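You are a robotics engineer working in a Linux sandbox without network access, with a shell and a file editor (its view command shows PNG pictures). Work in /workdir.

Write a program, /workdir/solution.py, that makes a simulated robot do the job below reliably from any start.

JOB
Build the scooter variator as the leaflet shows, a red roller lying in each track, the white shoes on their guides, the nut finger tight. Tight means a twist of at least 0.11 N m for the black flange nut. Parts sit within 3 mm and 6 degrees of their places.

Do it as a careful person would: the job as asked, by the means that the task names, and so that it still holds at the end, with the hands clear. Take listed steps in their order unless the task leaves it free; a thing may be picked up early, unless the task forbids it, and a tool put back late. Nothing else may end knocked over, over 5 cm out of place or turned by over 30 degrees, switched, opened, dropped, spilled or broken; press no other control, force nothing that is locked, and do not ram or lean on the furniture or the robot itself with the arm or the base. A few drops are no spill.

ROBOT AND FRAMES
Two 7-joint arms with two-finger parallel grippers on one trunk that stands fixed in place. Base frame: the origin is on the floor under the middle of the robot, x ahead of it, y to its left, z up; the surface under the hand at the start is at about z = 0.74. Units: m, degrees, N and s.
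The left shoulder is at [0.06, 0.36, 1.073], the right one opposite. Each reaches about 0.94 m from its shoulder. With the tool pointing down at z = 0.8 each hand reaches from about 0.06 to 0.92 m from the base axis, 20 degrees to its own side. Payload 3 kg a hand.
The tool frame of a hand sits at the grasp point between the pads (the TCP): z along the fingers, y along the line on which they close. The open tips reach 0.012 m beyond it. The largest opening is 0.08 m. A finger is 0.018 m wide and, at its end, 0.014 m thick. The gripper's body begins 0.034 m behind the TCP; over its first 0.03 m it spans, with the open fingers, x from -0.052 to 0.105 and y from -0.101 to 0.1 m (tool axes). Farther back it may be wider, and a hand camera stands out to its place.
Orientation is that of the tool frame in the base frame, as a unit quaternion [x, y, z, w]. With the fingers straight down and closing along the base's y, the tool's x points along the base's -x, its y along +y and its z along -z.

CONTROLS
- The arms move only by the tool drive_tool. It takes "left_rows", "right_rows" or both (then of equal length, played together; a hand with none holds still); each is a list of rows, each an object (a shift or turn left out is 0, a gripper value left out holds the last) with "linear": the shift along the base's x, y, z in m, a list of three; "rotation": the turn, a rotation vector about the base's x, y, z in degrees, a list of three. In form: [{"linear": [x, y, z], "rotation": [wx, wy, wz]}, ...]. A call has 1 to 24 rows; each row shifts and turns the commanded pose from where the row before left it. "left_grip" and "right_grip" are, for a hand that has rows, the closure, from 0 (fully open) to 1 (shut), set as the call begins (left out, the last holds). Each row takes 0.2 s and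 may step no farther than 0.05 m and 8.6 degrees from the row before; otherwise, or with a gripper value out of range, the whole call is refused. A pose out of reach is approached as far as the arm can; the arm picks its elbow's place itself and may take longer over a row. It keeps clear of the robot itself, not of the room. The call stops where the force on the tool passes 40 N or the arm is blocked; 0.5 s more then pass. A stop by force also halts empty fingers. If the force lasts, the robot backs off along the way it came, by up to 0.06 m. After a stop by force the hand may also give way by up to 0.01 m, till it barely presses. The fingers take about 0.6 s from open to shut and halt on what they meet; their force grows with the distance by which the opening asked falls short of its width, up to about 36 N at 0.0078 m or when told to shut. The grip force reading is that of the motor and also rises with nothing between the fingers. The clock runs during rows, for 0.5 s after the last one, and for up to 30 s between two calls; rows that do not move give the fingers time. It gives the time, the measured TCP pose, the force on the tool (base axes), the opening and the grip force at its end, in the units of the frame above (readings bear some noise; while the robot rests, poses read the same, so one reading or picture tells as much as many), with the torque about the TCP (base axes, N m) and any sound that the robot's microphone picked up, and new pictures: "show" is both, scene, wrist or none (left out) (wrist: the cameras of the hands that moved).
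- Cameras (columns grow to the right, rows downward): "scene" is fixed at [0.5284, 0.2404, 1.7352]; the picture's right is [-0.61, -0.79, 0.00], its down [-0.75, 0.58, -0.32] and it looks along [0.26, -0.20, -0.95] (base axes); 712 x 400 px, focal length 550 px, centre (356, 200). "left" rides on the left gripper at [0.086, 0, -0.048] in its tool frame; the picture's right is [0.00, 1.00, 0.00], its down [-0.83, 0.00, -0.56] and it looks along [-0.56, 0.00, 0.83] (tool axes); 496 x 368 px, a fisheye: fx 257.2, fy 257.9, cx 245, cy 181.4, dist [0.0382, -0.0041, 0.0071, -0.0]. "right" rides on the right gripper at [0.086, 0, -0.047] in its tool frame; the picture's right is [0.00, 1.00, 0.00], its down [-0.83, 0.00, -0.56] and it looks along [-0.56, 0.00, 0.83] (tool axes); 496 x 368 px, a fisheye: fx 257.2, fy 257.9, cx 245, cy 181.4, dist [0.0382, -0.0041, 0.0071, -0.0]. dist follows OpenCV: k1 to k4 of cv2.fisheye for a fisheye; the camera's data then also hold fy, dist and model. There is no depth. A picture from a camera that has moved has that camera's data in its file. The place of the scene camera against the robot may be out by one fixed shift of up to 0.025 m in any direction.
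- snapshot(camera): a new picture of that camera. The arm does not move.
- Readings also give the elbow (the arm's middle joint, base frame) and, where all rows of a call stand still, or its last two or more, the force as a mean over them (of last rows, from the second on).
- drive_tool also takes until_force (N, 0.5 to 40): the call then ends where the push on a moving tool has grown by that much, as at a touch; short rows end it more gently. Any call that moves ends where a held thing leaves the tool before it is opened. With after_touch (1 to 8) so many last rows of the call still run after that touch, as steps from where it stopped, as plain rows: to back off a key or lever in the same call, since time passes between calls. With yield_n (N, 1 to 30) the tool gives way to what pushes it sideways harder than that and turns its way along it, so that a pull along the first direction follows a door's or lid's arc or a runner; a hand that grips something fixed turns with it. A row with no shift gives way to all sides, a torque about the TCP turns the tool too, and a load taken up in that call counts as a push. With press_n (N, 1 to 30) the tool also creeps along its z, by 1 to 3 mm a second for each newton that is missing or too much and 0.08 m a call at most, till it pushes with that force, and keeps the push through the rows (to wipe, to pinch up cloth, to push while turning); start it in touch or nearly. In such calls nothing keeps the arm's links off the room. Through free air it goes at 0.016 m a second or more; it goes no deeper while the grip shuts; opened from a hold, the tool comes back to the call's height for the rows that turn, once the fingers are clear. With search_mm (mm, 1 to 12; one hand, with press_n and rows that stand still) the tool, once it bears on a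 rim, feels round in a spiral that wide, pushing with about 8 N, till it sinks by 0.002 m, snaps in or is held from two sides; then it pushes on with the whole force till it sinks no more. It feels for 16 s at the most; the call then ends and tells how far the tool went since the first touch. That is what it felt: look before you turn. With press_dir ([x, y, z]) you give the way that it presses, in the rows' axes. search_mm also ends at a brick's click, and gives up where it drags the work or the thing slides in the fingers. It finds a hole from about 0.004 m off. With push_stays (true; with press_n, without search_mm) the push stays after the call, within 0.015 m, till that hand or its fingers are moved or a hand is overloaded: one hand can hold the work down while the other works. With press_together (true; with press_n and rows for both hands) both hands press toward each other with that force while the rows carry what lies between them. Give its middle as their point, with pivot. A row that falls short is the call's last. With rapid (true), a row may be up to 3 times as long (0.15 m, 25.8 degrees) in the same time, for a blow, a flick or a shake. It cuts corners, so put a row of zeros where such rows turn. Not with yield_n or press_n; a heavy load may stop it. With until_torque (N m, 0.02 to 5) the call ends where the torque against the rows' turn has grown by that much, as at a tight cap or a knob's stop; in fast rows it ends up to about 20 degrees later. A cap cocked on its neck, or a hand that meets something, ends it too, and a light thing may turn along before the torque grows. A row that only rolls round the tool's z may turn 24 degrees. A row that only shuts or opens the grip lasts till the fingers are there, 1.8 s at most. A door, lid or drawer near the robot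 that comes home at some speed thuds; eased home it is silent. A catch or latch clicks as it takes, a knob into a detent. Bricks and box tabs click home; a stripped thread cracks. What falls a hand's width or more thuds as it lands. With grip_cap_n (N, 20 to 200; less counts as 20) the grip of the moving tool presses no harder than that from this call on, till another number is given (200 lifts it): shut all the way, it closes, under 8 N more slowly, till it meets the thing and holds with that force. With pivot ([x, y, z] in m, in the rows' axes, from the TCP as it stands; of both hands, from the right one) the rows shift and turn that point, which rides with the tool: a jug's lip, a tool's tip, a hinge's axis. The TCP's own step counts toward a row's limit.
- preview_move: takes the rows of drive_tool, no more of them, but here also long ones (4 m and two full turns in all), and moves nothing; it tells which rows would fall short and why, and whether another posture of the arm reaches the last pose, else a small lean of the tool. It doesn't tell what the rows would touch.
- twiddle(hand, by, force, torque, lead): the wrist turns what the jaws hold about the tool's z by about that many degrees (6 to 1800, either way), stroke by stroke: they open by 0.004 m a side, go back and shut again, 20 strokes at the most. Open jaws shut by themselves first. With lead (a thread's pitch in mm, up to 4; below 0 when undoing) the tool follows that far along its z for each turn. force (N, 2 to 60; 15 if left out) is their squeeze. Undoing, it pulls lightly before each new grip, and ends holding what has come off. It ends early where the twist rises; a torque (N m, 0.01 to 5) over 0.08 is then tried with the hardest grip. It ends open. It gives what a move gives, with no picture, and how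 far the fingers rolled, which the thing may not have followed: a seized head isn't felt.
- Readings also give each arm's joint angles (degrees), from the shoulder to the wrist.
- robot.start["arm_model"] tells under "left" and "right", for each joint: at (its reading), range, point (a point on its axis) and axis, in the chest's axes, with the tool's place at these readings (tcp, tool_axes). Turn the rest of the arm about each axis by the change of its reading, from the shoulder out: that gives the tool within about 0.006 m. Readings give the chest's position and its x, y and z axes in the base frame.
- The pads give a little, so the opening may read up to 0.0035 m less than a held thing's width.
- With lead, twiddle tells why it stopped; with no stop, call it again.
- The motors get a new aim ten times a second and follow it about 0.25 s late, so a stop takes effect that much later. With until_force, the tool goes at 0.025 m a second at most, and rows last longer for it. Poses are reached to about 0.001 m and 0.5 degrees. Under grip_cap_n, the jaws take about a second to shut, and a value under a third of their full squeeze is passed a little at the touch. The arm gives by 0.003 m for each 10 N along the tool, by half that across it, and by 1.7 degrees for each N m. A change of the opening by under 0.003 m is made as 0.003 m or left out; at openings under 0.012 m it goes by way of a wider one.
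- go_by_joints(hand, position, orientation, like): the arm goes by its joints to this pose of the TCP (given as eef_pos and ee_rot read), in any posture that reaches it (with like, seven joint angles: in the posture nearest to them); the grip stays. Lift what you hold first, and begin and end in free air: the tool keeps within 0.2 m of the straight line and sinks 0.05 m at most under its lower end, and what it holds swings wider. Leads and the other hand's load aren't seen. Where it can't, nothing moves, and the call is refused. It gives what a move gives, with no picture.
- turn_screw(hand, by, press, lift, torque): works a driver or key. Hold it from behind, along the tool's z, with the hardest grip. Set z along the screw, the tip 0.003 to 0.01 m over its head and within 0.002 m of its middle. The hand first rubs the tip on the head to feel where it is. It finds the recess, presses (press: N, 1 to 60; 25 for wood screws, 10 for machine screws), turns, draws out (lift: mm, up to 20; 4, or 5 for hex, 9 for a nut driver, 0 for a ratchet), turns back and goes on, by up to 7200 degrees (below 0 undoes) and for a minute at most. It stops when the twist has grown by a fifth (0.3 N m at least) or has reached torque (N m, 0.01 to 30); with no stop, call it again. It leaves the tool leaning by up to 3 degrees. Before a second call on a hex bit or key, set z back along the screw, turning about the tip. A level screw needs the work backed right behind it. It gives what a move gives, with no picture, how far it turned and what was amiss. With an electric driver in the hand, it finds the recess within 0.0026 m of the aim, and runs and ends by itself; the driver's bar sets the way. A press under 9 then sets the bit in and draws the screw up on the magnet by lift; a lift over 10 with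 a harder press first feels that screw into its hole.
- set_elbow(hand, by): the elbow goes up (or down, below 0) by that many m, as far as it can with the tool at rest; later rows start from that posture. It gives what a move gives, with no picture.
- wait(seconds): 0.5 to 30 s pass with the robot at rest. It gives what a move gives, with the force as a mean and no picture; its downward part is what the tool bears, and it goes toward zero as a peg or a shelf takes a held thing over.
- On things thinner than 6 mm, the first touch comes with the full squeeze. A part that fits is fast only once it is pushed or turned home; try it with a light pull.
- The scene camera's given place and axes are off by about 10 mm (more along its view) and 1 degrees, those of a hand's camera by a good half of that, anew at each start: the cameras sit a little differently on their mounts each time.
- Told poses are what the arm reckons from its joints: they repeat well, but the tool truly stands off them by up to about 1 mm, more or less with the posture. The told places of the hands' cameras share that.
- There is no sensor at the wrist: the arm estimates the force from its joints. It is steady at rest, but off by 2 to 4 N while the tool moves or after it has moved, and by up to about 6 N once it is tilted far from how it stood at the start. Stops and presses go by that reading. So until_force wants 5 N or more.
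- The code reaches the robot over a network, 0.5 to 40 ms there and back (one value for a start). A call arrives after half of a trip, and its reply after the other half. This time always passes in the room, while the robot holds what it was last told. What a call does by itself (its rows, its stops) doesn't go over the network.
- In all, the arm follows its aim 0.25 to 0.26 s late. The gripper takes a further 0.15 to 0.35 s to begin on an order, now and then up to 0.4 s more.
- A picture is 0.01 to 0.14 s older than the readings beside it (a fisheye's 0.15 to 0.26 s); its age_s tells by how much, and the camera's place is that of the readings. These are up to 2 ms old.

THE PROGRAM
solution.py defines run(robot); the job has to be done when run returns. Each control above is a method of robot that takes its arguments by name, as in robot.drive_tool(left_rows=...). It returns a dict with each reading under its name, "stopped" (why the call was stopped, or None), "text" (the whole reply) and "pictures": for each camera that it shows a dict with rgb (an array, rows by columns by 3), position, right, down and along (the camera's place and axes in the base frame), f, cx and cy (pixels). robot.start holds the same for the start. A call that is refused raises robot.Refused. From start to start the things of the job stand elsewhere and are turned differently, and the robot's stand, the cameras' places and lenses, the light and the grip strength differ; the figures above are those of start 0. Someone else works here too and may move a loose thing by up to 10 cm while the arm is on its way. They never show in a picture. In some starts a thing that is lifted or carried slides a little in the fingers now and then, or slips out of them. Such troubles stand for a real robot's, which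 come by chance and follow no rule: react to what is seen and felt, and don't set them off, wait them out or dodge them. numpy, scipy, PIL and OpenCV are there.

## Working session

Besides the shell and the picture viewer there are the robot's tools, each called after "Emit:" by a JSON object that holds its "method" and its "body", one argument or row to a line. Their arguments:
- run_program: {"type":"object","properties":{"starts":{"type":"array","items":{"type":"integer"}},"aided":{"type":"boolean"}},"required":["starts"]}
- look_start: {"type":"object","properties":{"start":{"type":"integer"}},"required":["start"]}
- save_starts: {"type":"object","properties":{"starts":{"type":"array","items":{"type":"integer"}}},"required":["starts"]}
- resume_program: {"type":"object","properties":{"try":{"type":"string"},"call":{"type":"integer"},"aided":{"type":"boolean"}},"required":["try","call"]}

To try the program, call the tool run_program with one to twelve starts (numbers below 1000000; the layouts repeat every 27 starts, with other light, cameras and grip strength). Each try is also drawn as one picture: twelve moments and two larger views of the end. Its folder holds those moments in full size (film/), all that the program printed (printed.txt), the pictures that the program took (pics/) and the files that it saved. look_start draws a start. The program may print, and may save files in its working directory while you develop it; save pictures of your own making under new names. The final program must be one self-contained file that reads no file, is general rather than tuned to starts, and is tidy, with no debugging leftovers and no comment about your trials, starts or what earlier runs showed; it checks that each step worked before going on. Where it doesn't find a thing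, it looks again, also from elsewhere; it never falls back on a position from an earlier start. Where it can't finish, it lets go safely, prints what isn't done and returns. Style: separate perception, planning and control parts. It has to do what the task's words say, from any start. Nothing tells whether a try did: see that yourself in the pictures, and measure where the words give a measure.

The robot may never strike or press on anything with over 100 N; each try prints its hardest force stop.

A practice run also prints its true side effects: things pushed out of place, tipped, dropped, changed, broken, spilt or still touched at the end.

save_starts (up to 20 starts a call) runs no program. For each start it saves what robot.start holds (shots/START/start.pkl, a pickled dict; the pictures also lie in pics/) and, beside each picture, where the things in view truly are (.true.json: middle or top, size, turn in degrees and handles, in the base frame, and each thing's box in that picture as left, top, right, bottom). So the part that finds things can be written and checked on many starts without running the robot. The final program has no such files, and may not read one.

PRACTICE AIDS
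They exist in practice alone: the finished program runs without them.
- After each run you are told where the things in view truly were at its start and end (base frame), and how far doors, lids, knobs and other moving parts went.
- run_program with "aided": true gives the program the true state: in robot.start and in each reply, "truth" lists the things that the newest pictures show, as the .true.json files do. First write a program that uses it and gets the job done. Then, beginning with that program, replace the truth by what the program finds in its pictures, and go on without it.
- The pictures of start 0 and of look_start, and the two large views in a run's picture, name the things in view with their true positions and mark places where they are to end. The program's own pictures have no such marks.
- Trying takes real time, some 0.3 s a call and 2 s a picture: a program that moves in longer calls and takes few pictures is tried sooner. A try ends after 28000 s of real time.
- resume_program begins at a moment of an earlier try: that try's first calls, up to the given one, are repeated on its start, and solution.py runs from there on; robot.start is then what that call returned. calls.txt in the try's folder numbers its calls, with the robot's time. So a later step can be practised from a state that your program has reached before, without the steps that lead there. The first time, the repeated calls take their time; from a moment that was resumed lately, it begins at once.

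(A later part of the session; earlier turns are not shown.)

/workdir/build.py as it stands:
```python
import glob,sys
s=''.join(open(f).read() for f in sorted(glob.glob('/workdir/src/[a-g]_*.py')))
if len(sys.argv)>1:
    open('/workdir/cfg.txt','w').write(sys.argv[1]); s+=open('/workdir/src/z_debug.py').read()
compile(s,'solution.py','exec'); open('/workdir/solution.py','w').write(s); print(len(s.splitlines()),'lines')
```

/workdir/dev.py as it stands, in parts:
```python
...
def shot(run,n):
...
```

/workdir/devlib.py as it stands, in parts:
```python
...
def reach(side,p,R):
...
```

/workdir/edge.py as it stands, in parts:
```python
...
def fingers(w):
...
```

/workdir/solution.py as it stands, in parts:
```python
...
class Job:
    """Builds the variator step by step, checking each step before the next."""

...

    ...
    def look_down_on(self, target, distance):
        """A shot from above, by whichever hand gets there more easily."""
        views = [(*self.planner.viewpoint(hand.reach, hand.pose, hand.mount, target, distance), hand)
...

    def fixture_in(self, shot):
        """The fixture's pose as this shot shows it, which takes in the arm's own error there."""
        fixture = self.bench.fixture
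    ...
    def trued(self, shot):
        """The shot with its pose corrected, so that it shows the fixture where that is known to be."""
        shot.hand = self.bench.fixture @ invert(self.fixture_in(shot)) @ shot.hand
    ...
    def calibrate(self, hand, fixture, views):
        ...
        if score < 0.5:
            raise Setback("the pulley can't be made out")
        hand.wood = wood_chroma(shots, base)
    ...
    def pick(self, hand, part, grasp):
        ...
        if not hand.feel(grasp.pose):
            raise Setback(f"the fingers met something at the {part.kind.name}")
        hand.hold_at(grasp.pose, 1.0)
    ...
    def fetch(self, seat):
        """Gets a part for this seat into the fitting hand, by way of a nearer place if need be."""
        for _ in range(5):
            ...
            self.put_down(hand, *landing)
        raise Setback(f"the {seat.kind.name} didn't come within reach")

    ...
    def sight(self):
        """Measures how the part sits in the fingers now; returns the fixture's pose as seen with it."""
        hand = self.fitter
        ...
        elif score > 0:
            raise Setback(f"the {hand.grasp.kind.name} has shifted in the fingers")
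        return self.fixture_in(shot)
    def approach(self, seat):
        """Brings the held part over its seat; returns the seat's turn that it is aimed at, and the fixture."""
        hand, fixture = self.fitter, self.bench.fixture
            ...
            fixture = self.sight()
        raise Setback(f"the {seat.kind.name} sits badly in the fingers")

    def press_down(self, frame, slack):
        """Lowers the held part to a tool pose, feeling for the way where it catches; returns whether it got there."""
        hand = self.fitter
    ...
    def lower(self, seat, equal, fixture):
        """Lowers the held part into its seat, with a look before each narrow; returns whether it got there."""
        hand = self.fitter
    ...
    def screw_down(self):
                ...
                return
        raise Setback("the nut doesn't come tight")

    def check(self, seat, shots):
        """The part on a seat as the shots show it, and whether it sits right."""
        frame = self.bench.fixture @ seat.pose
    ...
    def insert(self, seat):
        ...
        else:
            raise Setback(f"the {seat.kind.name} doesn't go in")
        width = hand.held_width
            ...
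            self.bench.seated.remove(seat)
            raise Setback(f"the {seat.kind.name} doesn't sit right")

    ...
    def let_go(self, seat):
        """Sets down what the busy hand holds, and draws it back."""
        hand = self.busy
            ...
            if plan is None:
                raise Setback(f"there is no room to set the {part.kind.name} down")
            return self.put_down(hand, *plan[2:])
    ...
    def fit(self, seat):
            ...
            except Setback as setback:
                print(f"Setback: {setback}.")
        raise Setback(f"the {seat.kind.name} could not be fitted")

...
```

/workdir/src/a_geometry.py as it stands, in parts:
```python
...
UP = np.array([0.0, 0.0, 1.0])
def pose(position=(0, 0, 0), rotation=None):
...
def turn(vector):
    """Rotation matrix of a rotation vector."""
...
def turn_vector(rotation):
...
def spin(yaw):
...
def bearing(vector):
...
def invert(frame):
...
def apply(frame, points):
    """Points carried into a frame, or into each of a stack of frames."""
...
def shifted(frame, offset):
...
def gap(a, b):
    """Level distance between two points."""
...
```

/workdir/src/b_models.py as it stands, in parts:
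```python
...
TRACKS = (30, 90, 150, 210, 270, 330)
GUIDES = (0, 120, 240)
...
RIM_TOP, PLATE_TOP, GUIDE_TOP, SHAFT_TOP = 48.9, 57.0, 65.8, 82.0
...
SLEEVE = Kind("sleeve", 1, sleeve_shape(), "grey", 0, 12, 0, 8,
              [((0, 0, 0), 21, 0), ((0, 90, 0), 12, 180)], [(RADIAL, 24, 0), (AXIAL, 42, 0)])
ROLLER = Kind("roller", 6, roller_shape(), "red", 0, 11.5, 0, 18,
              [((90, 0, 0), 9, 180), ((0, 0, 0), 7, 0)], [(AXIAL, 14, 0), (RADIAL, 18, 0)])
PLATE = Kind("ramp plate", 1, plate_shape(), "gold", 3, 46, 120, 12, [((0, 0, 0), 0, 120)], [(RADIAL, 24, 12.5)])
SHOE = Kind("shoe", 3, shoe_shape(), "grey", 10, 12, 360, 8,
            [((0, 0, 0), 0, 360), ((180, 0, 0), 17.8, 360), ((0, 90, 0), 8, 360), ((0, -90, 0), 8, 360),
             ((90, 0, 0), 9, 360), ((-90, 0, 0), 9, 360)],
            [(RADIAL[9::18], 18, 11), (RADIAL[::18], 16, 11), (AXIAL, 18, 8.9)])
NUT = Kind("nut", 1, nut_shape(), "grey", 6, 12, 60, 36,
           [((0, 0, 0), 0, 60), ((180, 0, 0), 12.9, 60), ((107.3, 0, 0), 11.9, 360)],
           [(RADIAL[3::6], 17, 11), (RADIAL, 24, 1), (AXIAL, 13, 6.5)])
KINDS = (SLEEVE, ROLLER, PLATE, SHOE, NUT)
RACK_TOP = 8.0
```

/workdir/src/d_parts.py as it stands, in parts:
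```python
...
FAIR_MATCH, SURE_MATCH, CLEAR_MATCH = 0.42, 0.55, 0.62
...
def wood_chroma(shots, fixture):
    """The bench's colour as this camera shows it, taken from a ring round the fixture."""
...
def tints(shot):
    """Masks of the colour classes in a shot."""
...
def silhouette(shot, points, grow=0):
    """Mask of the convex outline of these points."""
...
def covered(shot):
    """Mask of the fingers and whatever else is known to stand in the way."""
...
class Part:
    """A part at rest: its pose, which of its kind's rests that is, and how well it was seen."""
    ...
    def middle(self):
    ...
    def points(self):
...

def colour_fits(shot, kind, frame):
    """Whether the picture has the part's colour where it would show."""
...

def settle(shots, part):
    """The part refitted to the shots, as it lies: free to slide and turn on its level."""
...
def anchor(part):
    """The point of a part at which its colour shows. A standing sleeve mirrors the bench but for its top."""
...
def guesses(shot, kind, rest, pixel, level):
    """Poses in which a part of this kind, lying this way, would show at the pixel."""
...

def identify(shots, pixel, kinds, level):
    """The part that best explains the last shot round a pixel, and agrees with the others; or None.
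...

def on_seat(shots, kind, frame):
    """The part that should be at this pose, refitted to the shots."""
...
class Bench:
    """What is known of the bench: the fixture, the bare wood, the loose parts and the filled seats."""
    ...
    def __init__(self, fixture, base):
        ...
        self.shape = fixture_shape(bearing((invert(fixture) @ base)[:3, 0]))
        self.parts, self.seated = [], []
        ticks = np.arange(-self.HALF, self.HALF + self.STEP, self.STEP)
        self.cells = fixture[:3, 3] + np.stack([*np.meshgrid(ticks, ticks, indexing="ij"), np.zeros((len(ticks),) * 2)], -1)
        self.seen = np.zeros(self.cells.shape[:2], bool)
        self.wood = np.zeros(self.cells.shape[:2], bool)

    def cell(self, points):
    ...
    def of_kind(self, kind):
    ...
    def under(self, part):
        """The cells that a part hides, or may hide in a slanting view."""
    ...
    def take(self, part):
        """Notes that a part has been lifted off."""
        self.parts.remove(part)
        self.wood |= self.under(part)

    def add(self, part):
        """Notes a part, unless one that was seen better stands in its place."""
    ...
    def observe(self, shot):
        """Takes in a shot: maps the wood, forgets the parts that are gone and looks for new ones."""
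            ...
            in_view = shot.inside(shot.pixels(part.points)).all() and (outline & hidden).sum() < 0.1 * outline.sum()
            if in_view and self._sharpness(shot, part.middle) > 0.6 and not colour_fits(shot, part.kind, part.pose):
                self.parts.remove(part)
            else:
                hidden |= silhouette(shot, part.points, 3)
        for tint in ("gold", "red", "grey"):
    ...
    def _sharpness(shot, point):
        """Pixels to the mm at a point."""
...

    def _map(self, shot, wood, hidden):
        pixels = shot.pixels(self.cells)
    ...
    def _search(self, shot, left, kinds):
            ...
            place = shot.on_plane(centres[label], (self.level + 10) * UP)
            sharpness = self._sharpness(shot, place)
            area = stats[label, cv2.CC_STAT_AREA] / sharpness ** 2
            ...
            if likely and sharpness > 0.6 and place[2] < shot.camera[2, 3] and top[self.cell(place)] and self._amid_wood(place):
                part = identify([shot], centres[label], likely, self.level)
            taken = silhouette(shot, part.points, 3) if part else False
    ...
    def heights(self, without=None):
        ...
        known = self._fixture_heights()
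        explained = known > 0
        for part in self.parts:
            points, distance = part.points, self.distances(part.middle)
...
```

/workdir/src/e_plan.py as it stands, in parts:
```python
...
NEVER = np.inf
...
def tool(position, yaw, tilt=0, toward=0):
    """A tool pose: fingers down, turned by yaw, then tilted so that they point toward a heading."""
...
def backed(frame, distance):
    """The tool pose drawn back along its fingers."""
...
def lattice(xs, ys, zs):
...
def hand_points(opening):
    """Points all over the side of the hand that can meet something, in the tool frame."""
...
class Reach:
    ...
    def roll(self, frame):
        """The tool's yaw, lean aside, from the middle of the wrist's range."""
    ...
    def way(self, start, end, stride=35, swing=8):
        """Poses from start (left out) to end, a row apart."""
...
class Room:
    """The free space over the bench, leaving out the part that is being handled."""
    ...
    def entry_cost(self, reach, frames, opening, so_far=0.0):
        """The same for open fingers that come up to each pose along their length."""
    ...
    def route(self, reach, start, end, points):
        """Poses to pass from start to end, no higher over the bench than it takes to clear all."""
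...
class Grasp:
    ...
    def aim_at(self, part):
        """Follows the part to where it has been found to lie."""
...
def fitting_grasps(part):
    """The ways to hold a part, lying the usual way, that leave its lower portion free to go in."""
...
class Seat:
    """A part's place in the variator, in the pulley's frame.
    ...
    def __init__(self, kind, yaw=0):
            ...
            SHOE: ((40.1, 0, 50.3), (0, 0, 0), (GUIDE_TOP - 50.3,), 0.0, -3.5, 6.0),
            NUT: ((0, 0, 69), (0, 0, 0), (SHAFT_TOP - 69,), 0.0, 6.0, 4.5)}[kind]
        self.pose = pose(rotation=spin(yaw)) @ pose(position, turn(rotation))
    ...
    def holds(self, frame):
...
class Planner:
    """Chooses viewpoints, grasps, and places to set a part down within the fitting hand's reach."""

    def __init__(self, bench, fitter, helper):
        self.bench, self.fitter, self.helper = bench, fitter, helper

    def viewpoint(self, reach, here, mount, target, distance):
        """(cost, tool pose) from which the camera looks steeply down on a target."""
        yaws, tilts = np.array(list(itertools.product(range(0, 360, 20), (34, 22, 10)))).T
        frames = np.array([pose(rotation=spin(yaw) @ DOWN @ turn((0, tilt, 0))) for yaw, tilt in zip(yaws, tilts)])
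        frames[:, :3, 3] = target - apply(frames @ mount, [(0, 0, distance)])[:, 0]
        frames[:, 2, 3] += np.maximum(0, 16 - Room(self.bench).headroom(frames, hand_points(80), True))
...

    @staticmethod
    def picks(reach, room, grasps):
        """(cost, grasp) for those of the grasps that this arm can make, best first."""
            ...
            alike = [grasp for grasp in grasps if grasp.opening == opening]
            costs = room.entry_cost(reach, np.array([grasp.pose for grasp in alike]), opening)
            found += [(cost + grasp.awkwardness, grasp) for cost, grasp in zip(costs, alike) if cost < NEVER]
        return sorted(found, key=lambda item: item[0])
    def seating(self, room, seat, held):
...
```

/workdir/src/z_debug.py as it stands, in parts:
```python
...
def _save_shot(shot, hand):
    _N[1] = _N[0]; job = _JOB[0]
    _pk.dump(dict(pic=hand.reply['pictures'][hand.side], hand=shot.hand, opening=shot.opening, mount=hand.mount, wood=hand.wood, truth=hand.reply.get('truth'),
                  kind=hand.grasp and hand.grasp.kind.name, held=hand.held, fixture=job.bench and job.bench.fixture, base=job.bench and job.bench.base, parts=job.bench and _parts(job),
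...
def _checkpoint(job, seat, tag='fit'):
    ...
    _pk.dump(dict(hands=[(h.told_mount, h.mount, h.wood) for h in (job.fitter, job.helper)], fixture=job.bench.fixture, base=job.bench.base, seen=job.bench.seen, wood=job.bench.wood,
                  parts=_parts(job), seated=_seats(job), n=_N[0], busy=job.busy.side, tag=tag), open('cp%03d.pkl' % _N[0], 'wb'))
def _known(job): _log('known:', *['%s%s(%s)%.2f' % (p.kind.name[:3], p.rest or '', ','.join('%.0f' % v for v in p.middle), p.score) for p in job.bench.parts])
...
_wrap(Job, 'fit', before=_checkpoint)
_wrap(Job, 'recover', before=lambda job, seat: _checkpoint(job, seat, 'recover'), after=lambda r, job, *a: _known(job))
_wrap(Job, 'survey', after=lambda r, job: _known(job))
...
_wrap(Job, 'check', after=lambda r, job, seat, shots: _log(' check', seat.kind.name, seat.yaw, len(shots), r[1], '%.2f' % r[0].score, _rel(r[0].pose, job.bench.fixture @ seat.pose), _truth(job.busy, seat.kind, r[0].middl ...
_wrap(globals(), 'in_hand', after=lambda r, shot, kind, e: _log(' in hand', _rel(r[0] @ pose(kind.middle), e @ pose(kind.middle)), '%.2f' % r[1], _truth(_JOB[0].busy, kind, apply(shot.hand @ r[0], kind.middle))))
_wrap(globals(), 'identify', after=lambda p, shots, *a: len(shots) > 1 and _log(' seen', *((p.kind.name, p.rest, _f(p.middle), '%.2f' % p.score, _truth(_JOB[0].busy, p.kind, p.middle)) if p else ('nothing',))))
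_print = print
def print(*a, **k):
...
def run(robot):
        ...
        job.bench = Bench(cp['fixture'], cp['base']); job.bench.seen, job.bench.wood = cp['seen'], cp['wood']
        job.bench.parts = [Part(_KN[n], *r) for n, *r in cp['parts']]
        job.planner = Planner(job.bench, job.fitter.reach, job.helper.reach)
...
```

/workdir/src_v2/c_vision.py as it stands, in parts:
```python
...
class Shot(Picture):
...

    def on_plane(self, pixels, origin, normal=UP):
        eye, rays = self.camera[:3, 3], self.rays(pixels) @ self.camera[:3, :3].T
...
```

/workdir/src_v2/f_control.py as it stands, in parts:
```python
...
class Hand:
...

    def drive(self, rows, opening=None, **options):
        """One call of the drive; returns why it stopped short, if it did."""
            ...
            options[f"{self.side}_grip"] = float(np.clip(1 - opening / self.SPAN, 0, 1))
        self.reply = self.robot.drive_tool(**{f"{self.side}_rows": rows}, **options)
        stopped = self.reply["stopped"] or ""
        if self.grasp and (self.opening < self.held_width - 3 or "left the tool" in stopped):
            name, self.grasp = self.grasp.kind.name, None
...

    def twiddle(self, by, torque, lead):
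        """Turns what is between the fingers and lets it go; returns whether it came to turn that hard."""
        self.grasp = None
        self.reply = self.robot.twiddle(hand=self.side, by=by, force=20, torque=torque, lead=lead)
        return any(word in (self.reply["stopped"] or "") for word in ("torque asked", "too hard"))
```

```bash
cd /workdir; cp -r src src_v3; ls runs/020_start5/cp*; cat > hook4.py <<'EOF'
def nut_on_shaft(shot, fixture):
    tried = [fixture @ pose((0, 0, z), spin(yaw)) for z in np.arange(67, 84, 1.0) for yaw in range(0, 60, 6)]
    frame = max(tried, key=lambda frame: shot.match(NUT.shape, frame, 1)[0] or 0)
    frame = refine([shot], NUT.shape, frame, frame, [0.2, 0.2, 1.5, FIXED, FIXED, 5])
    return Part(NUT, frame, score=shot.match(NUT.shape, frame)[0] or 0)
def hook(job):
    h = job.fitter; R = job.robot
    def see():
        h.set_opening(26); h.rise(40); h.set_opening(50)
        s = job.trued(job.look(h)); n = nut_on_shaft(s, job.bench.fixture)
        _log('nut', _rel(n.pose, job.bench.fixture), n.score, _truth(h, NUT, n.middle)); return n
    def test(n, **k):
        gs = fitting_grasps(n); g = min(gs, key=lambda g: abs(h.reach.roll(g.pose) - 20))
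        h.move(shifted(g.pose, 20 * UP), opening=g.opening); h.feel(g.pose)
        h.drive([h.STILL] * 5, 0); _log('M', h.reply['left_moment'], h.opening, h.reply['left_gripper_force'])
        for i in range(5):
            h.drive([{'rotation': [0, 0, -2.5]}] * 2 + [h.STILL] * 3, **k); _log('M', h.reply['left_moment'], h.opening, h.reply['left_gripper_force'], h.reach.roll(h.pose))
    test(see()); n = see()
    g = min(fitting_grasps(n), key=lambda g: abs(h.reach.roll(g.pose) - 20)); h.move(shifted(g.pose, 20 * UP), opening=g.opening); h.feel(g.pose)
    for i in range(3):
        if h.twiddle(1800, 0.3, 1.25): break
    test(see()); n = see()
    g = min(fitting_grasps(n), key=lambda g: abs(h.reach.roll(g.pose) - 20)); h.move(shifted(g.pose, 20 * UP), opening=g.opening); h.feel(g.pose)
    h.drive([h.STILL] * 5, 0); _log('M', h.reply['left_moment'], h.opening)
    h.drive([{'rotation': [0, 0, -2]}] * 15, until_torque=0.2); _log('M', h.reply['left_moment'], h.opening, h.reach.roll(h.pose), h.reply['text'][-400:])
    see()
    raise SystemExit
EOF
python build.py "{'cp':'runs/020_start5/cp331.pkl','hook':'hook4.py'}"; grep -n "twiddle" runs/020_start5/calls.txt | head -3 | cut -c1-150
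```

```text
runs/020_start5/cp034.pkl
runs/020_start5/cp057.pkl
runs/020_start5/cp075.pkl
runs/020_start5/cp095.pkl
runs/020_start5/cp099.pkl
runs/020_start5/cp124.pkl
runs/020_start5/cp130.pkl
runs/020_start5/cp153.pkl
runs/020_start5/cp174.pkl
runs/020_start5/cp195.pkl
runs/020_start5/cp238.pkl
runs/020_start5/cp257.pkl
runs/020_start5/cp293.pkl
runs/020_start5/cp331.pkl
runs/020_start5/cp366.pkl
runs/020_start5/cp424.pkl
1823 lines
360:360 720.4 s twiddle
361:361 780.5 s twiddle
362:362 819.8 s twiddle
```

Emit:
{"method": "resume_program", "body": {
  "try": "020_start5",
  "call": 361,
  "aided": true
}}

```text
start 5: the program ran to its end; ended at 883 s after 45 calls; force stops 0; side effects: none; picture: runs/021_start5/film.png
truly, at the start (base frame, m): pulley sleeve middle [0.693, -0.102, 0.761], turned -64.0 degrees; ramp plate middle [0.854, -0.076, 0.747], turned -82.0 degrees; red roller weight middle [0.755, 0.38, 0.757], turned -90.0 degrees; red roller weight middle [0.755, 0.33, 0.757], turned -90.0 degrees; red roller weight middle [0.755, 0.28, 0.757], turned -90.0 degrees; red roller weight middle [0.855, 0.38, 0.757], turned -90.0 degrees; red roller weight middle [0.855, 0.33, 0.757], turned -90.0 degrees; red roller weight middle [0.855, 0.28, 0.757], turned -90.0 degrees; white guide shoe middle [0.624, -0.149, 0.749], turned -34.0 degrees; white guide shoe middle [0.716, -0.169, 0.749], turned 36.0 degrees; white guide shoe middle [0.781, -0.238, 0.749], turned 27.0 degrees; black flange nut middle [0.831, -0.276, 0.746], turned -92.0 degrees; black damper rubber middle [0.685, -0.492, 0.754], turned -90.0 degrees
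truly, at the end (base frame, m): ramp plate middle [0.785, 0.06, 0.801], turned 28.0 degrees; red roller weight middle [0.763, 0.073, 0.778], turned -30.0 degrees; white guide shoe middle [0.825, 0.06, 0.799], turned -1.0 degrees; white guide shoe middle [0.766, 0.095, 0.799], turned 120.0 degrees; white guide shoe middle [0.765, 0.026, 0.799], turned -120.0 degrees; black flange nut middle [0.785, 0.06, 0.815], turned -125.0 degrees; leaflet middle [1.087, 0.022, 0.873], turned -80.0 degrees; black damper rubber middle [0.685, -0.492, 0.754], turned -90.0 degrees; black damper rubber middle [0.685, -0.577, 0.754], turned -90.0 degrees; black damper rubber middle [0.81, -0.492, 0.754], turned -90.0 degrees; black damper rubber middle [0.81, -0.577, 0.754], turned -90.0 degrees
```

```bash
cd /workdir; grep -vE "^  #.* (l [0-9]+( left_grip=[0-9.]+| show=wrist)? \|)" runs/021_start5/log.txt | cut -c1-420
```

```text
 fixture -0.2 0.0 0.1 / -0.0 -0.0 -0.0 0.72
nut -0.0 0.0 68.8 / 0.0 -0.0 18.1 0.6908495426177979 true -1.2 1.1 -0.4 yaw 49
  #339 l 6 til_force=8 | 785.9 59.0 826.0 F -0.3 -0.4 0.6 w28.7 
M [0.07, 0.12, 0.01] 16.299999999999997 39.0
M [-0.05, 0.13, -0.1] 16.299999999999997 39.0 20.492601942704113
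M [0.1, 0.28, 0.06] 16.299999999999997 38.8 15.42374821459643
M [-0.19, 0.34, 0.12] 16.299999999999997 39.3 10.557229558738186
M [0.06, 0.27, 0.05] 16.299999999999997 38.7 5.426922393077632
M [-0.12, 0.14, 0.08] 16.299999999999997 39.1 0.6308352932101684
 fixture 0.2 0.2 -0.3 / -0.0 -0.0 -0.0 0.70
nut -0.0 -0.0 68.7 / -0.0 0.0 53.7 0.7916719317436218 true -1.2 1.2 -0.3 yaw 23
  #351 l 5 til_force=8 | 786.0 59.3 826.7 F 1.4 -0.6 -0.1 w29.5 
  #352 l twiddle by=1800 force=20 torque=0.3 lead=1.25 | 785.3 58.5 827.0 F 0.4 0.1 0.3 w27.4 the twist at the wrist rose to the torque asked for
 fixture 0.2 0.1 0.1 / -0.0 0.0 0.0 0.69
nut -0.0 -0.0 68.1 / -0.0 -0.0 34.9 0.7947002649307251 true -1.1 1.2 -0.6 yaw -115
  #358 l 6 til_force=8 | 785.7 59.2 825.2 F -0.6 0.1 1.0 w29.5 
M [-0.19, -0.17, 0.01] 16.299999999999997 39.2
M [-0.12, -0.04, 0.2] 16.299999999999997 38.9 37.59716901644725
M [-0.07, -0.18, 0.46] 16.5 39.0 32.59791959147162
M [-0.21, -0.29, 0.52] 16.9 39.1 27.632940006825578
M [0.07, -0.25, 0.22] 17.5 39.0 22.745041392084033
M [0.07, -0.31, 0.34] 18.1 38.9 17.615469308562552
 fixture 0.0 0.6 0.0 / -0.0 -0.0 -0.1 0.63
nut -0.0 -0.1 68.1 / -0.0 -0.0 25.3 0.7150897979736328 true -1.2 1.2 -0.7 yaw -125
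  #370 l 5 til_force=8 | 787.2 58.4 825.9 F 0.1 0.2 2.2 w29.1 
M [-0.09, 0.08, -0.05] 16.299999999999997
  #372 l 15 il_torque=0.2 | 787.1 58.3 825.7 F 0.8 0.6 1.1 w16.3 stopped in row 2 (left hand): the torque grew by the amount asked; the commanded pose is n
M [-0.18, 0.17, 0.09] 16.299999999999997 31.997165936879128 ripper_force: 0.0
right_joint angles: [-4.0, -12.6, -3.7, 143.7, -1.3, 48.8, -6.9]
right_elbow: [0.0709, -0.366, 1.3989]
left joints allow a turn about the tool's z of: [210.0, -140.0]
chest position: [-0.0001, -0.0001, 1.073]
chest axes: [[1.0, 0.0, 0.0], [0.0, 1.0, 0.0], [0.0, 0.0, 1.0]]
stopped in row 2 (left hand): the torque grew by the amount asked; the commanded pose is now the measured one
 fixture 0.1 0.3 0.1 / -0.0 -0.0 0.1 0.70
nut 0.1 0.0 68.0 / -0.0 0.0 24.8 0.8093929290771484 true -1.2 1.1 -0.6 yaw -125
```

```bash
cd /workdir; python - <<'EOF'
import re
p='src/d_parts.py'; s=open(p).read()
a=s.index('def colour_fits'); b=s.index('def settle')
s=s[:a]+'''def colour_fits(shot, part):
    """Whether the picture has the part's colour where it would show."""
    masks, whole = tints(shot), silhouette(shot, part.points)
    inner = whole & ~covered(shot)
    if inner.sum() < max(20, 0.5 * whole.sum()):
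        return False
    around = silhouette(shot, part.points, 12) & masks["wood"] & ~inner
    if around.any():
        red, _, blue = (shot.image[inner] / np.median(shot.image[around], 0)).T
        if part.kind is SHOE and np.percentile(blue, 90) < 1.7:
            return False
        if part.kind is NUT and np.any(np.percentile(red, (15, 85)) > (0.6, 1.15)):
            return False
    if part.kind is PLATE:
        return np.mean(~masks["wood"][inner]) > 0.6
    return np.mean(masks[part.kind.tint][inner]) > (0.08 if part.kind is SLEEVE else 0.3)


def stands_free(shot, part):
    """Whether bare wood shows round the part, so that it is no piece of something larger."""
    ring = silhouette(shot, part.points, 6) & ~silhouette(shot, part.points, 2) & ~covered(shot)
    return np.sum(tints(shot)["wood"] & ring) > 0.55 * ring.sum()


'''+s[b:]
a=s.index('def identify'); b=s.index('def on_seat')
s=s[:a]+'''def readings(shots, pixel, kind, rest, level):
    """The parts of this kind, lying this way, that would explain the last shot round a pixel."""
    shot = shots[-1]
    sharpness = shot.sharpness(shot.on_plane(pixel, level * UP))
    span = int(sharpness * (20 if kind is PLATE or kind is SLEEVE and rest else 11)) + 2
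    for top in (0, RACK_TOP) if kind is ROLLER else (0,):
        for score, frame in scan(shot.for_kind(kind), kind.shape, guesses(shot, kind, rest, pixel, level + top),
                                 span, kind.middle)[:3]:
            part = settle(shots, Part(kind, frame, rest)) if score > 0.25 else None
            if part and part.score > FAIR_MATCH and colour_fits(shot, part):
                part.score += 0.05 * (top > 0 and len(shots) == 1) - 0.15 * (kind.tint == "grey" and not stands_free(shot, part))
                yield part


def identify(shots, pixel, kinds, level, upset):
    """The part that best explains the last shot round a pixel, and agrees with the others; or None.
    Unless its kind has been upset, a part counts as tipped over only where that fits clearly better."""
    found = [(part.score, part) for kind in kinds for part in readings(shots, pixel, kind, 0, level)]
    doubtful = all(score < 0.72 for score, _ in found)
    for kind in kinds:
        for rest in range(1, len(kind.rests)) if doubtful or kind in upset else ():
            found += [(part.score - (0.02 if kind in upset else 0.2), part)
                      for part in readings(shots, pixel, kind, rest, level)]
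    merit, part = max(found, key=lambda item: item[0], default=(0, None))
    return part if merit > FAIR_MATCH else None


def in_hand(shot, kind, expected, lifted):
    """The pose of a held part in the tool frame, and how well it fits.

    One picture hardly tells depth. Before the part is lifted its height is known, which tells how far
    it sits toward the camera; afterwards, what changes is put down to sliding along the fingers."""
    shot = shot.for_kind(kind)
    axes, start = shot.hand @ pose((0, 0, 7)), shot.hand @ expected

    def score(frame, span=0):
        return shot.match(kind.shape, frame, span)[0] or 0.0

    def best_of(slides, freedom):
        tried = [axes @ pose((x, 0, z), turn((0, swivel, 0))) @ invert(axes) @ start for x, z, swivel in slides]
        fits = [refine([shot], kind.shape, frame, axes, freedom) for frame in sorted(tried, key=score)[-3:]]
        return max(fits, key=lambda frame: score(frame) - 0.01 * np.linalg.norm(frame[:3, 3] - start[:3, 3]))

    if not lifted:
        best = best_of(lattice(np.arange(-3, 3.1, 0.5), [0], [0]), [0.8, 0.25, 0.1, 0.3, 0.5, 0.7])
    else:
        best = refine([shot], kind.shape, start, axes, [0.15, 0.25, 0.15, 0.3, 0.3, 0.7])
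        if score(best) < 0.72:
            slid = best_of(lattice((-2, 0, 2), np.arange(-4, 10.1, 0.5), range(-24, 25, 4)), [0.3, 0.25, 2, 0.4, 3, 0.7])
            best = slid if score(slid) > score(best) + 0.1 else best
    return invert(shot.hand) @ best, score(best)


def on_shaft(shot, fixture):
    """The nut as far as it has come down the shaft."""
    tried = [fixture @ pose((0, 0, z), spin(yaw)) for z in np.arange(67, SHAFT_TOP + 2) for yaw in range(0, 60, 6)]
    frame = max(tried, key=lambda frame: shot.match(NUT.shape, frame, 1)[0] or 0)
    frame = refine([shot], NUT.shape, frame, frame, [0.2, 0.2, 1.5, FIXED, FIXED, 5])
    return Part(NUT, frame, score=shot.match(NUT.shape, frame)[0] or 0.0)


'''+s[b:]
s=s.replace('''        self.parts, self.seated = [], []
''','''        self.parts, self.seated, self.upset = [], [], set()
''')
s=s.replace('''        self.seen = np.zeros(self.cells.shape[:2], bool)
        self.wood = np.zeros(self.cells.shape[:2], bool)
''','''        self.seen, self.wood, self.racks = np.zeros((3, *self.cells.shape[:2]), bool)
''')
s=s.replace('''        """Notes that a part has been lifted off."""
        self.parts.remove(part)
        self.wood |= self.under(part)
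''','''        """Notes that a part has been lifted off the wood, or off a rack."""
        self.parts.remove(part)
        self.wood |= self.under(part)
        if part.kind is ROLLER and part.points[:, 2].min() > self.level + RACK_TOP / 2:
            x, y, z = np.moveaxis(apply(invert(part.pose), self.cells), -1, 0)
            self.racks |= (abs(z) < 15) & (np.hypot(x, y) < 36)
''')
s=s.replace('''            if in_view and self._sharpness(shot, part.middle) > 0.6 and not colour_fits(shot, part.kind, part.pose):
                self.parts.remove(part)
            else:
''','''            if in_view and shot.sharpness(part.middle) > 0.6 and not colour_fits(shot, part):
                self.parts.remove(part)
            elif part.score > CLEAR_MATCH:
''')
a=s.index('    @staticmethod\n    def _sharpness'); b=s.index('    def _map')
s=s[:a]+s[b:]
s=s.replace("sharpness = self._sharpness(shot, place)","sharpness = shot.sharpness(place)")
s=s.replace("identify([shot], centres[label], likely, self.level)","identify([shot], centres[label], likely, self.level, self.upset)")
s=s.replace('''        explained = known > 0
''','''        explained, known = known > 0, np.maximum(known, RACK_TOP * self.racks)
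''')
open(p,'w').write(s)

p='src/c_vision.py'; s=open(p).read()
s=s.replace('''    def on_plane(self, pixels''','''    def sharpness(self, point):
        """Pixels to the mm at a point."""
        return self.focal[0] / np.linalg.norm(point - self.camera[:3, 3])

    def on_plane(self, pixels''')
open(p,'w').write(s)

p='src/e_plan.py'; s=open(p).read()
s=s.replace("NUT: ((0, 0, 69), (0, 0, 0), (SHAFT_TOP - 69,), 0.0, 6.0, 4.5)}","NUT: ((0, 0, 68.3), (0, 0, 0), (SHAFT_TOP - 68.3,), 0.0, 6.7, 4.5)}")
s=s.replace('''    """Chooses viewpoints, grasps, and places to set a part down within the fitting hand's reach."""

    def __init__(self, bench, fitter, helper):
        self.bench, self.fitter, self.helper = bench, fitter, helper
''','''    """Chooses viewpoints, grasps, and places to set a part down within the fitting hand's reach.
    It keeps away from the tool poses at which a grasp has come to nothing."""

    def __init__(self, bench, fitter, helper):
        self.bench, self.fitter, self.helper = bench, fitter, helper
        self.letdowns = []

    def tries(self, part):
        return sum(gap(frame[:3, 3], part.middle) < 15 for frame in self.letdowns)
''')
s=s.replace('''    @staticmethod
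    def picks(reach, room, grasps):''','''    def picks(self, reach, room, grasps):''')
s=s.replace('''            costs = room.entry_cost(reach, np.array([grasp.pose for grasp in alike]), opening)
''','''            frames = np.array([grasp.pose for grasp in alike])
            costs = room.entry_cost(reach, frames, opening)
            for frame in self.letdowns:
                off = invert(frame) @ frames
                costs += 6 * (np.linalg.norm(off[:, :3, 3], axis=1) < 12) * (np.trace(off, axis1=1, axis2=2) > 3.9)
''')
s+='''
    def next_move(self, parts, seat):
        """(reach, part, grasp, landing) for the part that is best taken next, or None.
        Without a landing, the part goes straight to the seat."""
        options = [(*self.fitting(part, seat), part) for part in parts]
        for _, grasp, part in sorted(options, key=lambda option: (
                self.tries(option[2]), option[2].score < SURE_MATCH, option[0], option[2].rest, -option[2].score)):
            if grasp is not None:
                return self.fitter, part, grasp, None
            plan = self.ferrying(part, seat)
            if plan is not None:
                return plan[0], part, plan[1], plan[2:]
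        return None

    def on_flats(self, nut):
        """The grasp on the nut that leaves the wrist most room to turn it."""
        return min(fitting_grasps(nut), key=lambda grasp: abs(self.fitter.roll(grasp.pose) - 30))
'''
open(p,'w').write(s)

p='src/f_control.py'; s=open(p).read()
s=s.replace('''        self.reply = self.robot.drive_tool(**{f"{self.side}_rows": rows}, **options)
        stopped = self.reply["stopped"] or ""
''','''        stopped = self._call(self.robot.drive_tool, **{f"{self.side}_rows": rows}, **options)
''')
s=s.replace('''    def drive(self, rows''','''    def _call(self, control, **arguments):
        try:
            self.reply = control(**arguments)
        except self.robot.Refused as refusal:
            raise Setback(f"the robot refused a move ({refusal})") from refusal
        return self.reply["stopped"] or ""

    def drive(self, rows''')
a=s.index('    def twiddle')
s=s[:a]+'''    def twiddle(self, by, torque, lead):
        """Turns what is between the fingers and lets it go; returns whether it came to turn that hard."""
        self.grasp = None
        stopped = self._call(self.robot.twiddle, hand=self.side, by=by, force=20, torque=torque, lead=lead)
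        return "torque asked" in stopped or "too hard" in stopped

    def wrench(self, by, squeeze):
        """Grips the flats between the fingers and turns them clockwise; returns whether they stood
        so fast that they pried the fingers apart."""
        self.drive([self.STILL] * 7, 0, grip_cap_n=squeeze)
        shut = self.opening
        for _ in range(by // 15):
            self.drive([{"rotation": [0, 0, -2.5]}] * 6 + [self.STILL] * 2)
            if self.opening > shut + 0.7:
                break
        pried = self.opening - shut
        self.drive([self.STILL] * 3, shut + 12, grip_cap_n=200)
        return pried > 0.7
'''
open(p,'w').write(s)
EOF
cat > src/g_task.py <<'EOF'

# ======================================================================================
# The job
# ======================================================================================

BENCH_LEVEL = 740.0
THREAD_PITCH, NUT_TORQUE, NUT_SQUEEZE = 1.25, 0.3, 30
STEPS = ([Seat(SLEEVE)], [Seat(ROLLER, yaw) for yaw in TRACKS], [Seat(PLATE)],
         [Seat(SHOE, yaw) for yaw in GUIDES], [Seat(NUT)])


class Job:
    """Builds the variator step by step, checking each step before the next."""

    ATTEMPTS = 12

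    def __init__(self, robot):
        self.robot = robot
        self.fitter, self.helper = Hand(robot, "left"), Hand(robot, "right")
        self.busy = self.fitter
        self.bench = self.planner = None

    # ---- getting about ----

    def park(self, hand):
        shoulder = hand.reach.shoulder
        goal = tool(shoulder + (440, np.sign(shoulder[1]) * 60, -70), 0)
        if np.linalg.norm(hand.pose - goal) > 5:
            hand.move(shifted(hand.pose, max(0, BENCH_LEVEL + 170 - hand.pose[2, 3]) * UP), goal)

    def make_way_for(self, hand):
        self.park(self.helper if hand is self.fitter else self.fitter)
        self.busy = hand

    def travel(self, hand, goal, opening=None):
        self.make_way_for(hand)
        hand.move(*Room(self.bench).route(hand.reach, hand.pose, goal, hand.points), opening=opening)

    # ---- looking ----

    def look(self, hand):
        shot = hand.look()
        shot.blockers.append((self.bench.shape, self.bench.fixture))
        shot.blockers += [(seat.kind.shape, self.bench.fixture @ seat.pose) for seat in self.bench.seated]
        if hand.grasp:
            shot.blockers.append((hand.grasp.kind.shape, shot.hand @ hand.held))
        return shot

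    def look_down_on(self, target, distance):
        """A shot from above, by whichever hand gets there more easily."""
        views = [(*self.planner.viewpoint(hand.reach, hand.pose, hand.mount, target, distance), hand)
                 for hand in (self.fitter, self.helper)]
        cost, frame, hand = min(views, key=lambda view: view[0])
        if cost == NEVER:
            return None
        self.travel(hand, frame, Hand.SPAN)
        return self.look(hand)

    def fixture_in(self, shot):
        """The fixture's pose as this shot shows it, which takes in the arm's own error there."""
        fixture = self.bench.fixture
        return refine([shot], self.bench.shape, fixture, fixture @ pose((0, 0, 50)), [1, 1, 0.7, 0.15, 0.15, 0.3])

    def trued(self, shot):
        """The shot with its pose corrected, so that it shows the fixture where that is known to be."""
        shot.hand = self.bench.fixture @ invert(self.fixture_in(shot)) @ shot.hand
        return shot

    def top_view(self):
        return self.trued(self.look_down_on(apply(self.bench.fixture, RIM_TOP * UP), 160))

    def overviews(self):
        """Pictures of the whole bench: those of the start, then new ones from other places."""
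        for name in ("left", "right", "scene"):
            yield Picture(self.robot.start["pictures"][name])
        for ahead, hand in itertools.product((560, 640), (self.fitter, self.helper)):
            self.make_way_for(hand)
            hand.move(tool((ahead, 0.4 * hand.reach.shoulder[1], BENCH_LEVEL + 280), 180, 25, 0))
            yield hand.look()

    def calibrate(self, hand, fixture, views):
        self.make_way_for(hand)
        shots = []
        for offset, yaw, tilt, toward, opening in views:
            hand.move(tool(fixture[:3, 3] + offset, yaw, tilt, toward), opening=opening)
            shots.append(hand.look())
        hand.mount, base, pulley, score = calibrate(shots, fixture)
        if score < 0.5:
            raise Setback("the pulley can't be made out")
        hand.wood = wood_chroma(shots, base)
        return base, pulley

    def find_fixture(self):
        """Finds the fixture, and by looking at it from all sides, how each camera sits on its hand."""
        for picture in self.overviews():
            rough = find_base(picture, picture.told, np.array([650, 0, BENCH_LEVEL]), 450)
            if rough is None:
                continue
            try:
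                rough, _ = self.calibrate(self.helper, rough, [
                    ((-35, -20, 140), 10, 13, 30, 80), ((-35, -20, 140), 100, 15, 30, 20),
                    ((-25, -10, 130), 160, 17, 30, 48), ((-15, -5, 120), 210, 30, 30, 80)])
                base, pulley = self.calibrate(self.fitter, rough, [
                    ((-10, 2, 120), 80, 0, 0, 80), ((-10, 2, 120), -10, 0, 0, 48), ((-10, 2, 120), -100, 0, 0, 80),
                    ((-10, 2, 120), -190, 0, 0, 20), ((-20, 8, 120), -200, 30, -20, 80)])
                return Bench(pose(pulley[:3, 3], spin(bearing(pulley[:3, 0]))), base)
            except Setback as setback:
                print(f"Setback: {setback}.")
        raise Setback("the fixture is not to be found")

    def survey(self):
        centre = self.bench.fixture[:3, 3]
        for hand, offset, tilt, toward in ((self.fitter, (-45, 260, 170), 30, 0), (self.fitter, (-165, 140, 170), 20, 0),
                                           (self.helper, (-65, -140, 150), 30, 20), (self.helper, (-35, -310, 150), 30, 0),
                                           (self.helper, (-125, -260, 210), 25, 0)):
            self.make_way_for(hand)
            high = shifted(hand.pose, max(0, centre[2] + 150 - hand.pose[2, 3]) * UP)
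            hand.move(high, tool(centre + offset, 180 + toward, tilt, toward), opening=Hand.SPAN)
            self.bench.observe(self.look(hand))

    def inspect(self, place, distance):
        shot = self.look_down_on(place * (1, 1, 0) + self.bench.level * UP, distance)
        if shot is not None:
            self.bench.observe(shot)

    def lookouts(self, kind):
        """(place, distance) for each look in a search: at the parts that this kind may have been taken
        for, then all over the bench, nearest places first, and once more with less taken for granted."""
        centre, last = self.bench.fixture[:3, 3], self.busy.pose[:3, 3]
        places = sorted((centre + (x, y, 0) for x in (-140, 90) for y in (-440, -280, -120, 0, 120, 280)),
                        key=lambda place: gap(place, last))
        for distance in (260, 190):
            for part in sorted(self.bench.parts, key=lambda part: part.score):
                if part.kind.tint == kind.tint and part.score < CLEAR_MATCH:
                    yield part.middle, 150
            yield from ((place, distance) for place in places)
            self.bench.upset.add(kind)
            for part in self.bench.parts:
                part.score = min(part.score, FAIR_MATCH)

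    def choose(self, seat):
        """The next move toward filling a seat. Searches the bench for as long as there is none."""
        for lookout in self.lookouts(seat.kind):
            move = self.planner.next_move([part for part in self.bench.of_kind(seat.kind) if self.planner.tries(part) < 3], seat)
            if move is not None:
                return move
            self.inspect(*lookout)
        move = self.planner.next_move(self.bench.of_kind(seat.kind), seat)
        if move is None:
            raise Setback(f"no {seat.kind.name} is to be seen within reach")
        return move

    # ---- taking up and setting down ----

    def locate(self, hand, part, grasp):
        """Comes up to a part and measures it from two distances; None if it isn't as it was known."""
        self.travel(hand, backed(grasp.pose, 105), grasp.opening)
        far = self.look(hand)
        hand.move(backed(grasp.pose, 42))
        near = self.look(hand)
        alike = [kind for kind in KINDS if kind.tint == part.kind.tint]
        seen = identify([far, near], near.pixels(anchor(part)), alike, self.bench.level, self.bench.upset)
        self.bench.parts.remove(part)
        if seen is None:
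            self.planner.letdowns.append(grasp.pose)
            self.bench.observe(far)
        else:
            seen.score = 1.0
            self.bench.add(seen)
        self.bench.observe(near)
        same = seen in self.bench.parts and (seen.kind, seen.rest) == (part.kind, part.rest)
        return seen if same and np.linalg.norm(seen.middle - part.middle) < 7 else None

    def pick(self, hand, part, grasp):
        """Takes hold of a part; returns False, and leaves it alone, if it has to be taken another way."""
        part = self.locate(hand, part, grasp)
        if part is None:
            return False
        grasp.aim_at(part)
        if not self.planner.picks(hand.reach, Room(self.bench, part), [grasp]):
            return False
        self.planner.letdowns.append(grasp.pose)
        hand.move(backed(grasp.pose, 24))
        if not hand.feel(grasp.pose) and np.linalg.norm(hand.pose[:3, 3] - grasp.pose[:3, 3]) > 2.5:
            raise Setback(f"the fingers met something at the {part.kind.name}")
        hand.hold_at(grasp.pose, 1.0)
        held = grasp.held.copy()
        held[[0, 2], 3] = (invert(hand.pose) @ grasp.pose @ held)[[0, 2], 3]
        hand.grip(grasp, held)
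        self.planner.letdowns.pop()
        self.bench.take(part)
        return True

    def put_down(self, hand, frame, part):
        self.travel(hand, shifted(frame, 16 * UP))
        spare = apply(frame, hand_points(round(hand.opening)))[:, 2].min() - self.bench.level
        hand.feel(shifted(frame, -min(4, spare - 1) * UP), 6, 2.5)
        hand.set_opening(hand.opening + 12)
        self.bench.add(part)
        hand.move(backed(hand.pose, 30))

    def fetch(self, seat):
        """Gets a part for this seat into the fitting hand, by way of a nearer place if need be."""
        for _ in range(10):
            reach, part, grasp, landing = self.choose(seat)
            hand = self.fitter if reach is self.fitter.reach else self.helper
            if not self.pick(hand, part, grasp):
                continue
            if landing is None:
                self.feel_held(lifted=False)
                return hand.rise(18)
            hand.rise(18)
            self.put_down(hand, *landing)
        raise Setback(f"the {seat.kind.name} didn't come within reach")

    # ---- fitting ----

    def feel_held(self, lifted):
        """Measures how the part sits in the fitting hand; returns the shot."""
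        hand = self.fitter
        shot = self.look(hand)
        held, score = in_hand(shot, hand.grasp.kind, hand.held, lifted)
        if hand.grasp.kind is ROLLER:
            return shot
        if score > FAIR_MATCH:
            hand.held = held
        elif score > 0 and lifted:
            raise Setback(f"the {hand.grasp.kind.name} has shifted in the fingers")
        return shot

    def sight(self):
        """Measures how the part sits in the fingers now; returns the fixture's pose as seen with it."""
        return self.fixture_in(self.feel_held(lifted=True))

    def approach(self, seat):
        """Brings the held part over its seat; returns the seat's turn that it is aimed at, and the fixture."""
        hand, fixture = self.fitter, self.bench.fixture
        for looked in (False, True, True, True):
            cost, equal = self.planner.seating(Room(self.bench), seat, hand.held)
            if cost == NEVER:
                break
            frame = seat.tool_pose(fixture, equal, hand.held, seat.entry + 20)
            if looked and np.linalg.norm(turn_vector(frame @ invert(hand.pose))) < 16:
                return equal, fixture
            self.travel(hand, frame)
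            fixture = self.sight()
        raise Setback(f"the {seat.kind.name} sits badly in the fingers")

    def press_down(self, frame, slack):
        """Lowers the held part to a tool pose, feeling for the way where it catches; returns whether it got there."""
        hand = self.fitter
        for searching in (False, True, False, True, False):
            if searching:
                hand.search(2)
                frame = pose((*hand.pose[:2, 3], frame[2, 3]), frame[:3, :3])
            else:
                hand.feel(frame, 7)
            if hand.pose[2, 3] < frame[2, 3] + slack:
                return True
        return False

    def lower(self, seat, equal, fixture):
        """Lowers the held part into its seat, with a look before each narrow; returns whether it got there."""
        hand = self.fitter
        for height in seat.narrows:
            if not self.press_down(seat.tool_pose(fixture, equal, hand.held, height + 6), 2):
                return False
            fixture = self.sight()
            hand.hold_at(seat.tool_pose(fixture, equal, hand.held, height + 3))
        return self.press_down(seat.tool_pose(fixture, equal, hand.held, seat.depth), seat.slack)

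    def draw_back(self):
        """Lets go of a part in the variator, and looks at it from there."""
        hand = self.fitter
        hand.set_opening(hand.opening + 6)
        hand.rise(45)
        hand.set_opening(50)
        return self.trued(self.look(hand))

    def screw_down(self, seat):
        """Runs the nut down its thread until it sits low and stands fast against the fingers."""
        hand = self.fitter
        for _ in range(5):
            any(hand.twiddle(1800, NUT_TORQUE, THREAD_PITCH) for _ in range(4))
            nut = on_shaft(self.draw_back(), self.bench.fixture)
            if nut.score < FAIR_MATCH:
                break
            grasp = self.planner.on_flats(nut)
            hand.move(backed(grasp.pose, 20), opening=grasp.opening)
            hand.feel(grasp.pose)
            if seat.holds(invert(self.bench.fixture) @ nut.pose) and hand.wrench(90, NUT_SQUEEZE):
                return
        raise Setback("the nut doesn't come tight")

    def check(self, seat, shots):
        """The part on a seat as the shots show it, and whether it sits right."""
        frame = self.bench.fixture @ seat.pose
        part = on_shaft(shots[-1], self.bench.fixture) if seat.kind is NUT else on_seat(shots, seat.kind, frame)
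        return part, part.score > FAIR_MATCH and seat.holds(invert(self.bench.fixture) @ part.pose)

    def insert(self, seat):
        hand = self.fitter
        for _ in range(3):
            equal, fixture = self.approach(seat)
            if self.lower(seat, equal, fixture):
                break
            hand.feel(shifted(hand.pose, (seat.entry + 20) * UP), 20)
        else:
            raise Setback(f"the {seat.kind.name} doesn't go in")
        if seat.kind is NUT:
            self.screw_down(seat)
        self.bench.seated.append(seat)
        shots = [self.draw_back()]
        part, good = self.check(seat, shots)
        if not good or part.score < SURE_MATCH:
            part, good = self.check(seat, shots + [self.top_view()])
        if not good:
            self.bench.seated.remove(seat)
            raise Setback(f"the {seat.kind.name} doesn't sit right")

    # ---- the whole ----

    def let_go(self, seat):
        """Sets down what the busy hand holds, and draws it back."""
        hand = self.busy
        if hand.grasp:
            hand.rise(max(0, self.bench.level + 110 - hand.pose[2, 3]))
            part = Part(hand.grasp.kind, hand.pose @ hand.held)
            plan = self.planner.landing(Room(self.bench), part, seat, [(0, hand.reach, hand.grasp, hand.held)])
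            if plan is None:
                raise Setback(f"there is no room to set the {part.kind.name} down")
            return self.put_down(hand, *plan[2:])
        hand.set_opening(max(hand.opening + 6, 24))
        hand.move(backed(hand.pose, 30))

    def recover(self, seat):
        place = self.busy.pose[:3, 3]
        self.bench.upset.add(seat.kind)
        self.let_go(seat)
        self.inspect(place, 230)

    def fit(self, seat):
        for attempt in range(self.ATTEMPTS):
            try:
                if attempt:
                    self.recover(seat)
                self.fetch(seat)
                return self.insert(seat)
            except Setback as setback:
                print(f"Setback: {setback}.")
        raise Setback(f"the {seat.kind.name} could not be fitted")

    def run(self):
        if self.bench is None:
            self.bench = self.find_fixture()
            self.planner = Planner(self.bench, self.fitter.reach, self.helper.reach)
            self.survey()
        for seats in STEPS:
            for seat in seats:
                if seat not in self.bench.seated:
                    self.fit(seat)
            shot = self.top_view()
            for seat in seats:
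                self.check(seat, [shot])
        self.park(self.fitter)
        self.park(self.helper)


def run(robot):
    Job(robot).run()
EOF
python - <<'EOF'
p='/workdir/src/z_debug.py'; s=open(p).read()
s=s.replace("after=lambda r, shot, kind, e: _log(' in hand',","after=lambda r, shot, kind, e, lifted: _log(' in hand' if lifted else ' gripped',")
s=s.replace("parts=_parts(job), seated=_seats(job), n=_N[0]","racks=job.bench.racks, upset=[k.name for k in job.bench.upset], parts=_parts(job), seated=_seats(job), n=_N[0]")
s=s.replace("        job.bench.parts = [Part","        job.bench.racks |= cp.get('racks', False); job.bench.upset = {_KN[k] for k in cp.get('upset', [])}\n        job.bench.parts = [Part")
s=s.replace("_print = print","_wrap(Job, 'inspect', after=lambda r, job, place, d: (_log('inspect', _f(place), d), _known(job)))\n_print = print")
s=s.replace("before=lambda job, seat: _checkpoint(job, seat, 'recover'), after=lambda r, job, *a: _known(job))","before=lambda job, seat: _checkpoint(job, seat, 'recover'))")
open(p,'w').write(s)
EOF
python build.py "{'attempts':3}"
cat > t20.py <<'EOF'
# survey on recorded shots
from dev import *
import sys
from multiprocessing import Pool
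NAME={'pulley sleeve':SLEEVE,'ramp plate':PLATE,'red roller weight':ROLLER,'white guide shoe':SHOE,'black flange nut':NUT}
def job(run):
    ns=sorted(int(f[-7:-4]) for f in glob.glob(f'runs/{run}/s*.pkl')); S=[shot(run,n) for n in ns[:16]]; S=[s for s in S if s.fixture is not None][:5]
    B=Bench(S[0].fixture,S[0].d.get('base') if S[0].d.get('base') is not None else S[0].fixture); T={}; t0=time.time()
    for s in S:
        B.observe(s)
        for t in s.d['truth'] or []:
            if t['name'] in NAME: T[tuple(t['centre'])]=NAME[t['name']]
    out=[]
    for c,k in T.items():
        m=[p for p in B.parts if gap(p.middle,np.array(c)*1e3)<15]
        for p in m: B.parts.remove(p)
        out.append('%s:%s'%(k.name[:3],'MISS' if not m else ('' if m[0].kind is k and not m[0].rest else 'AS-%s%d '%(m[0].kind.name,m[0].rest))+'%.2f/%.0f'%(m[0].score,np.linalg.norm(m[0].middle-np.array(c)*1e3))))
    return '%s %.0fs '%(run,time.time()-t0)+' '.join(out)+' FALSE '+' '.join('%s%d(%d,%d)%.2f'%(p.kind.name,p.rest,*p.middle[:2],p.score) for p in B.parts)
if __name__=='__main__':
    for l in Pool(2).map(job,sys.argv[1:],1): print(l)
EOF
OMP_NUM_THREADS=1 python t20.py 020_start1 020_start3 020_start4 020_start5 016_start2 015_start0
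```

```text
1937 lines
020_start1 10s sle:0.67/2 ram:0.66/3 rol:0.83/2 rol:0.81/2 rol:0.86/2 rol:0.76/2 rol:0.79/3 rol:0.79/3 sho:0.64/3 sho:0.66/3 sho:0.61/3 nut:0.77/3 FALSE 
020_start3 9s sle:0.65/2 ram:0.73/4 rol:0.78/2 rol:0.83/2 rol:0.82/3 rol:0.77/1 rol:0.74/1 rol:0.76/2 sho:0.65/2 sho:0.67/2 sho:0.63/2 nut:0.77/1 FALSE 
020_start4 16s sle:0.70/2 ram:0.64/4 rol:0.79/1 rol:0.79/2 rol:0.81/2 rol:0.73/1 rol:0.74/2 rol:0.76/2 sho:0.60/3 sho:0.61/2 sho:0.58/2 nut:0.77/3 FALSE 
020_start5 13s sle:0.76/3 ram:0.69/3 rol:0.81/3 rol:0.80/3 rol:0.79/3 rol:0.77/3 rol:0.79/2 rol:0.77/2 sho:0.57/3 sho:0.71/3 sho:0.62/3 nut:0.77/3 FALSE 
016_start2 10s sle:0.68/1 ram:0.83/4 rol:0.79/1 rol:0.81/2 rol:0.81/1 rol:0.71/1 rol:0.77/1 rol:0.70/1 sho:0.69/1 sho:0.64/1 sho:0.64/1 nut:0.75/0 FALSE 
015_start0 9s ram:MISS sho:MISS sho:MISS sho:MISS nut:MISS sho:MISS FALSE 
```

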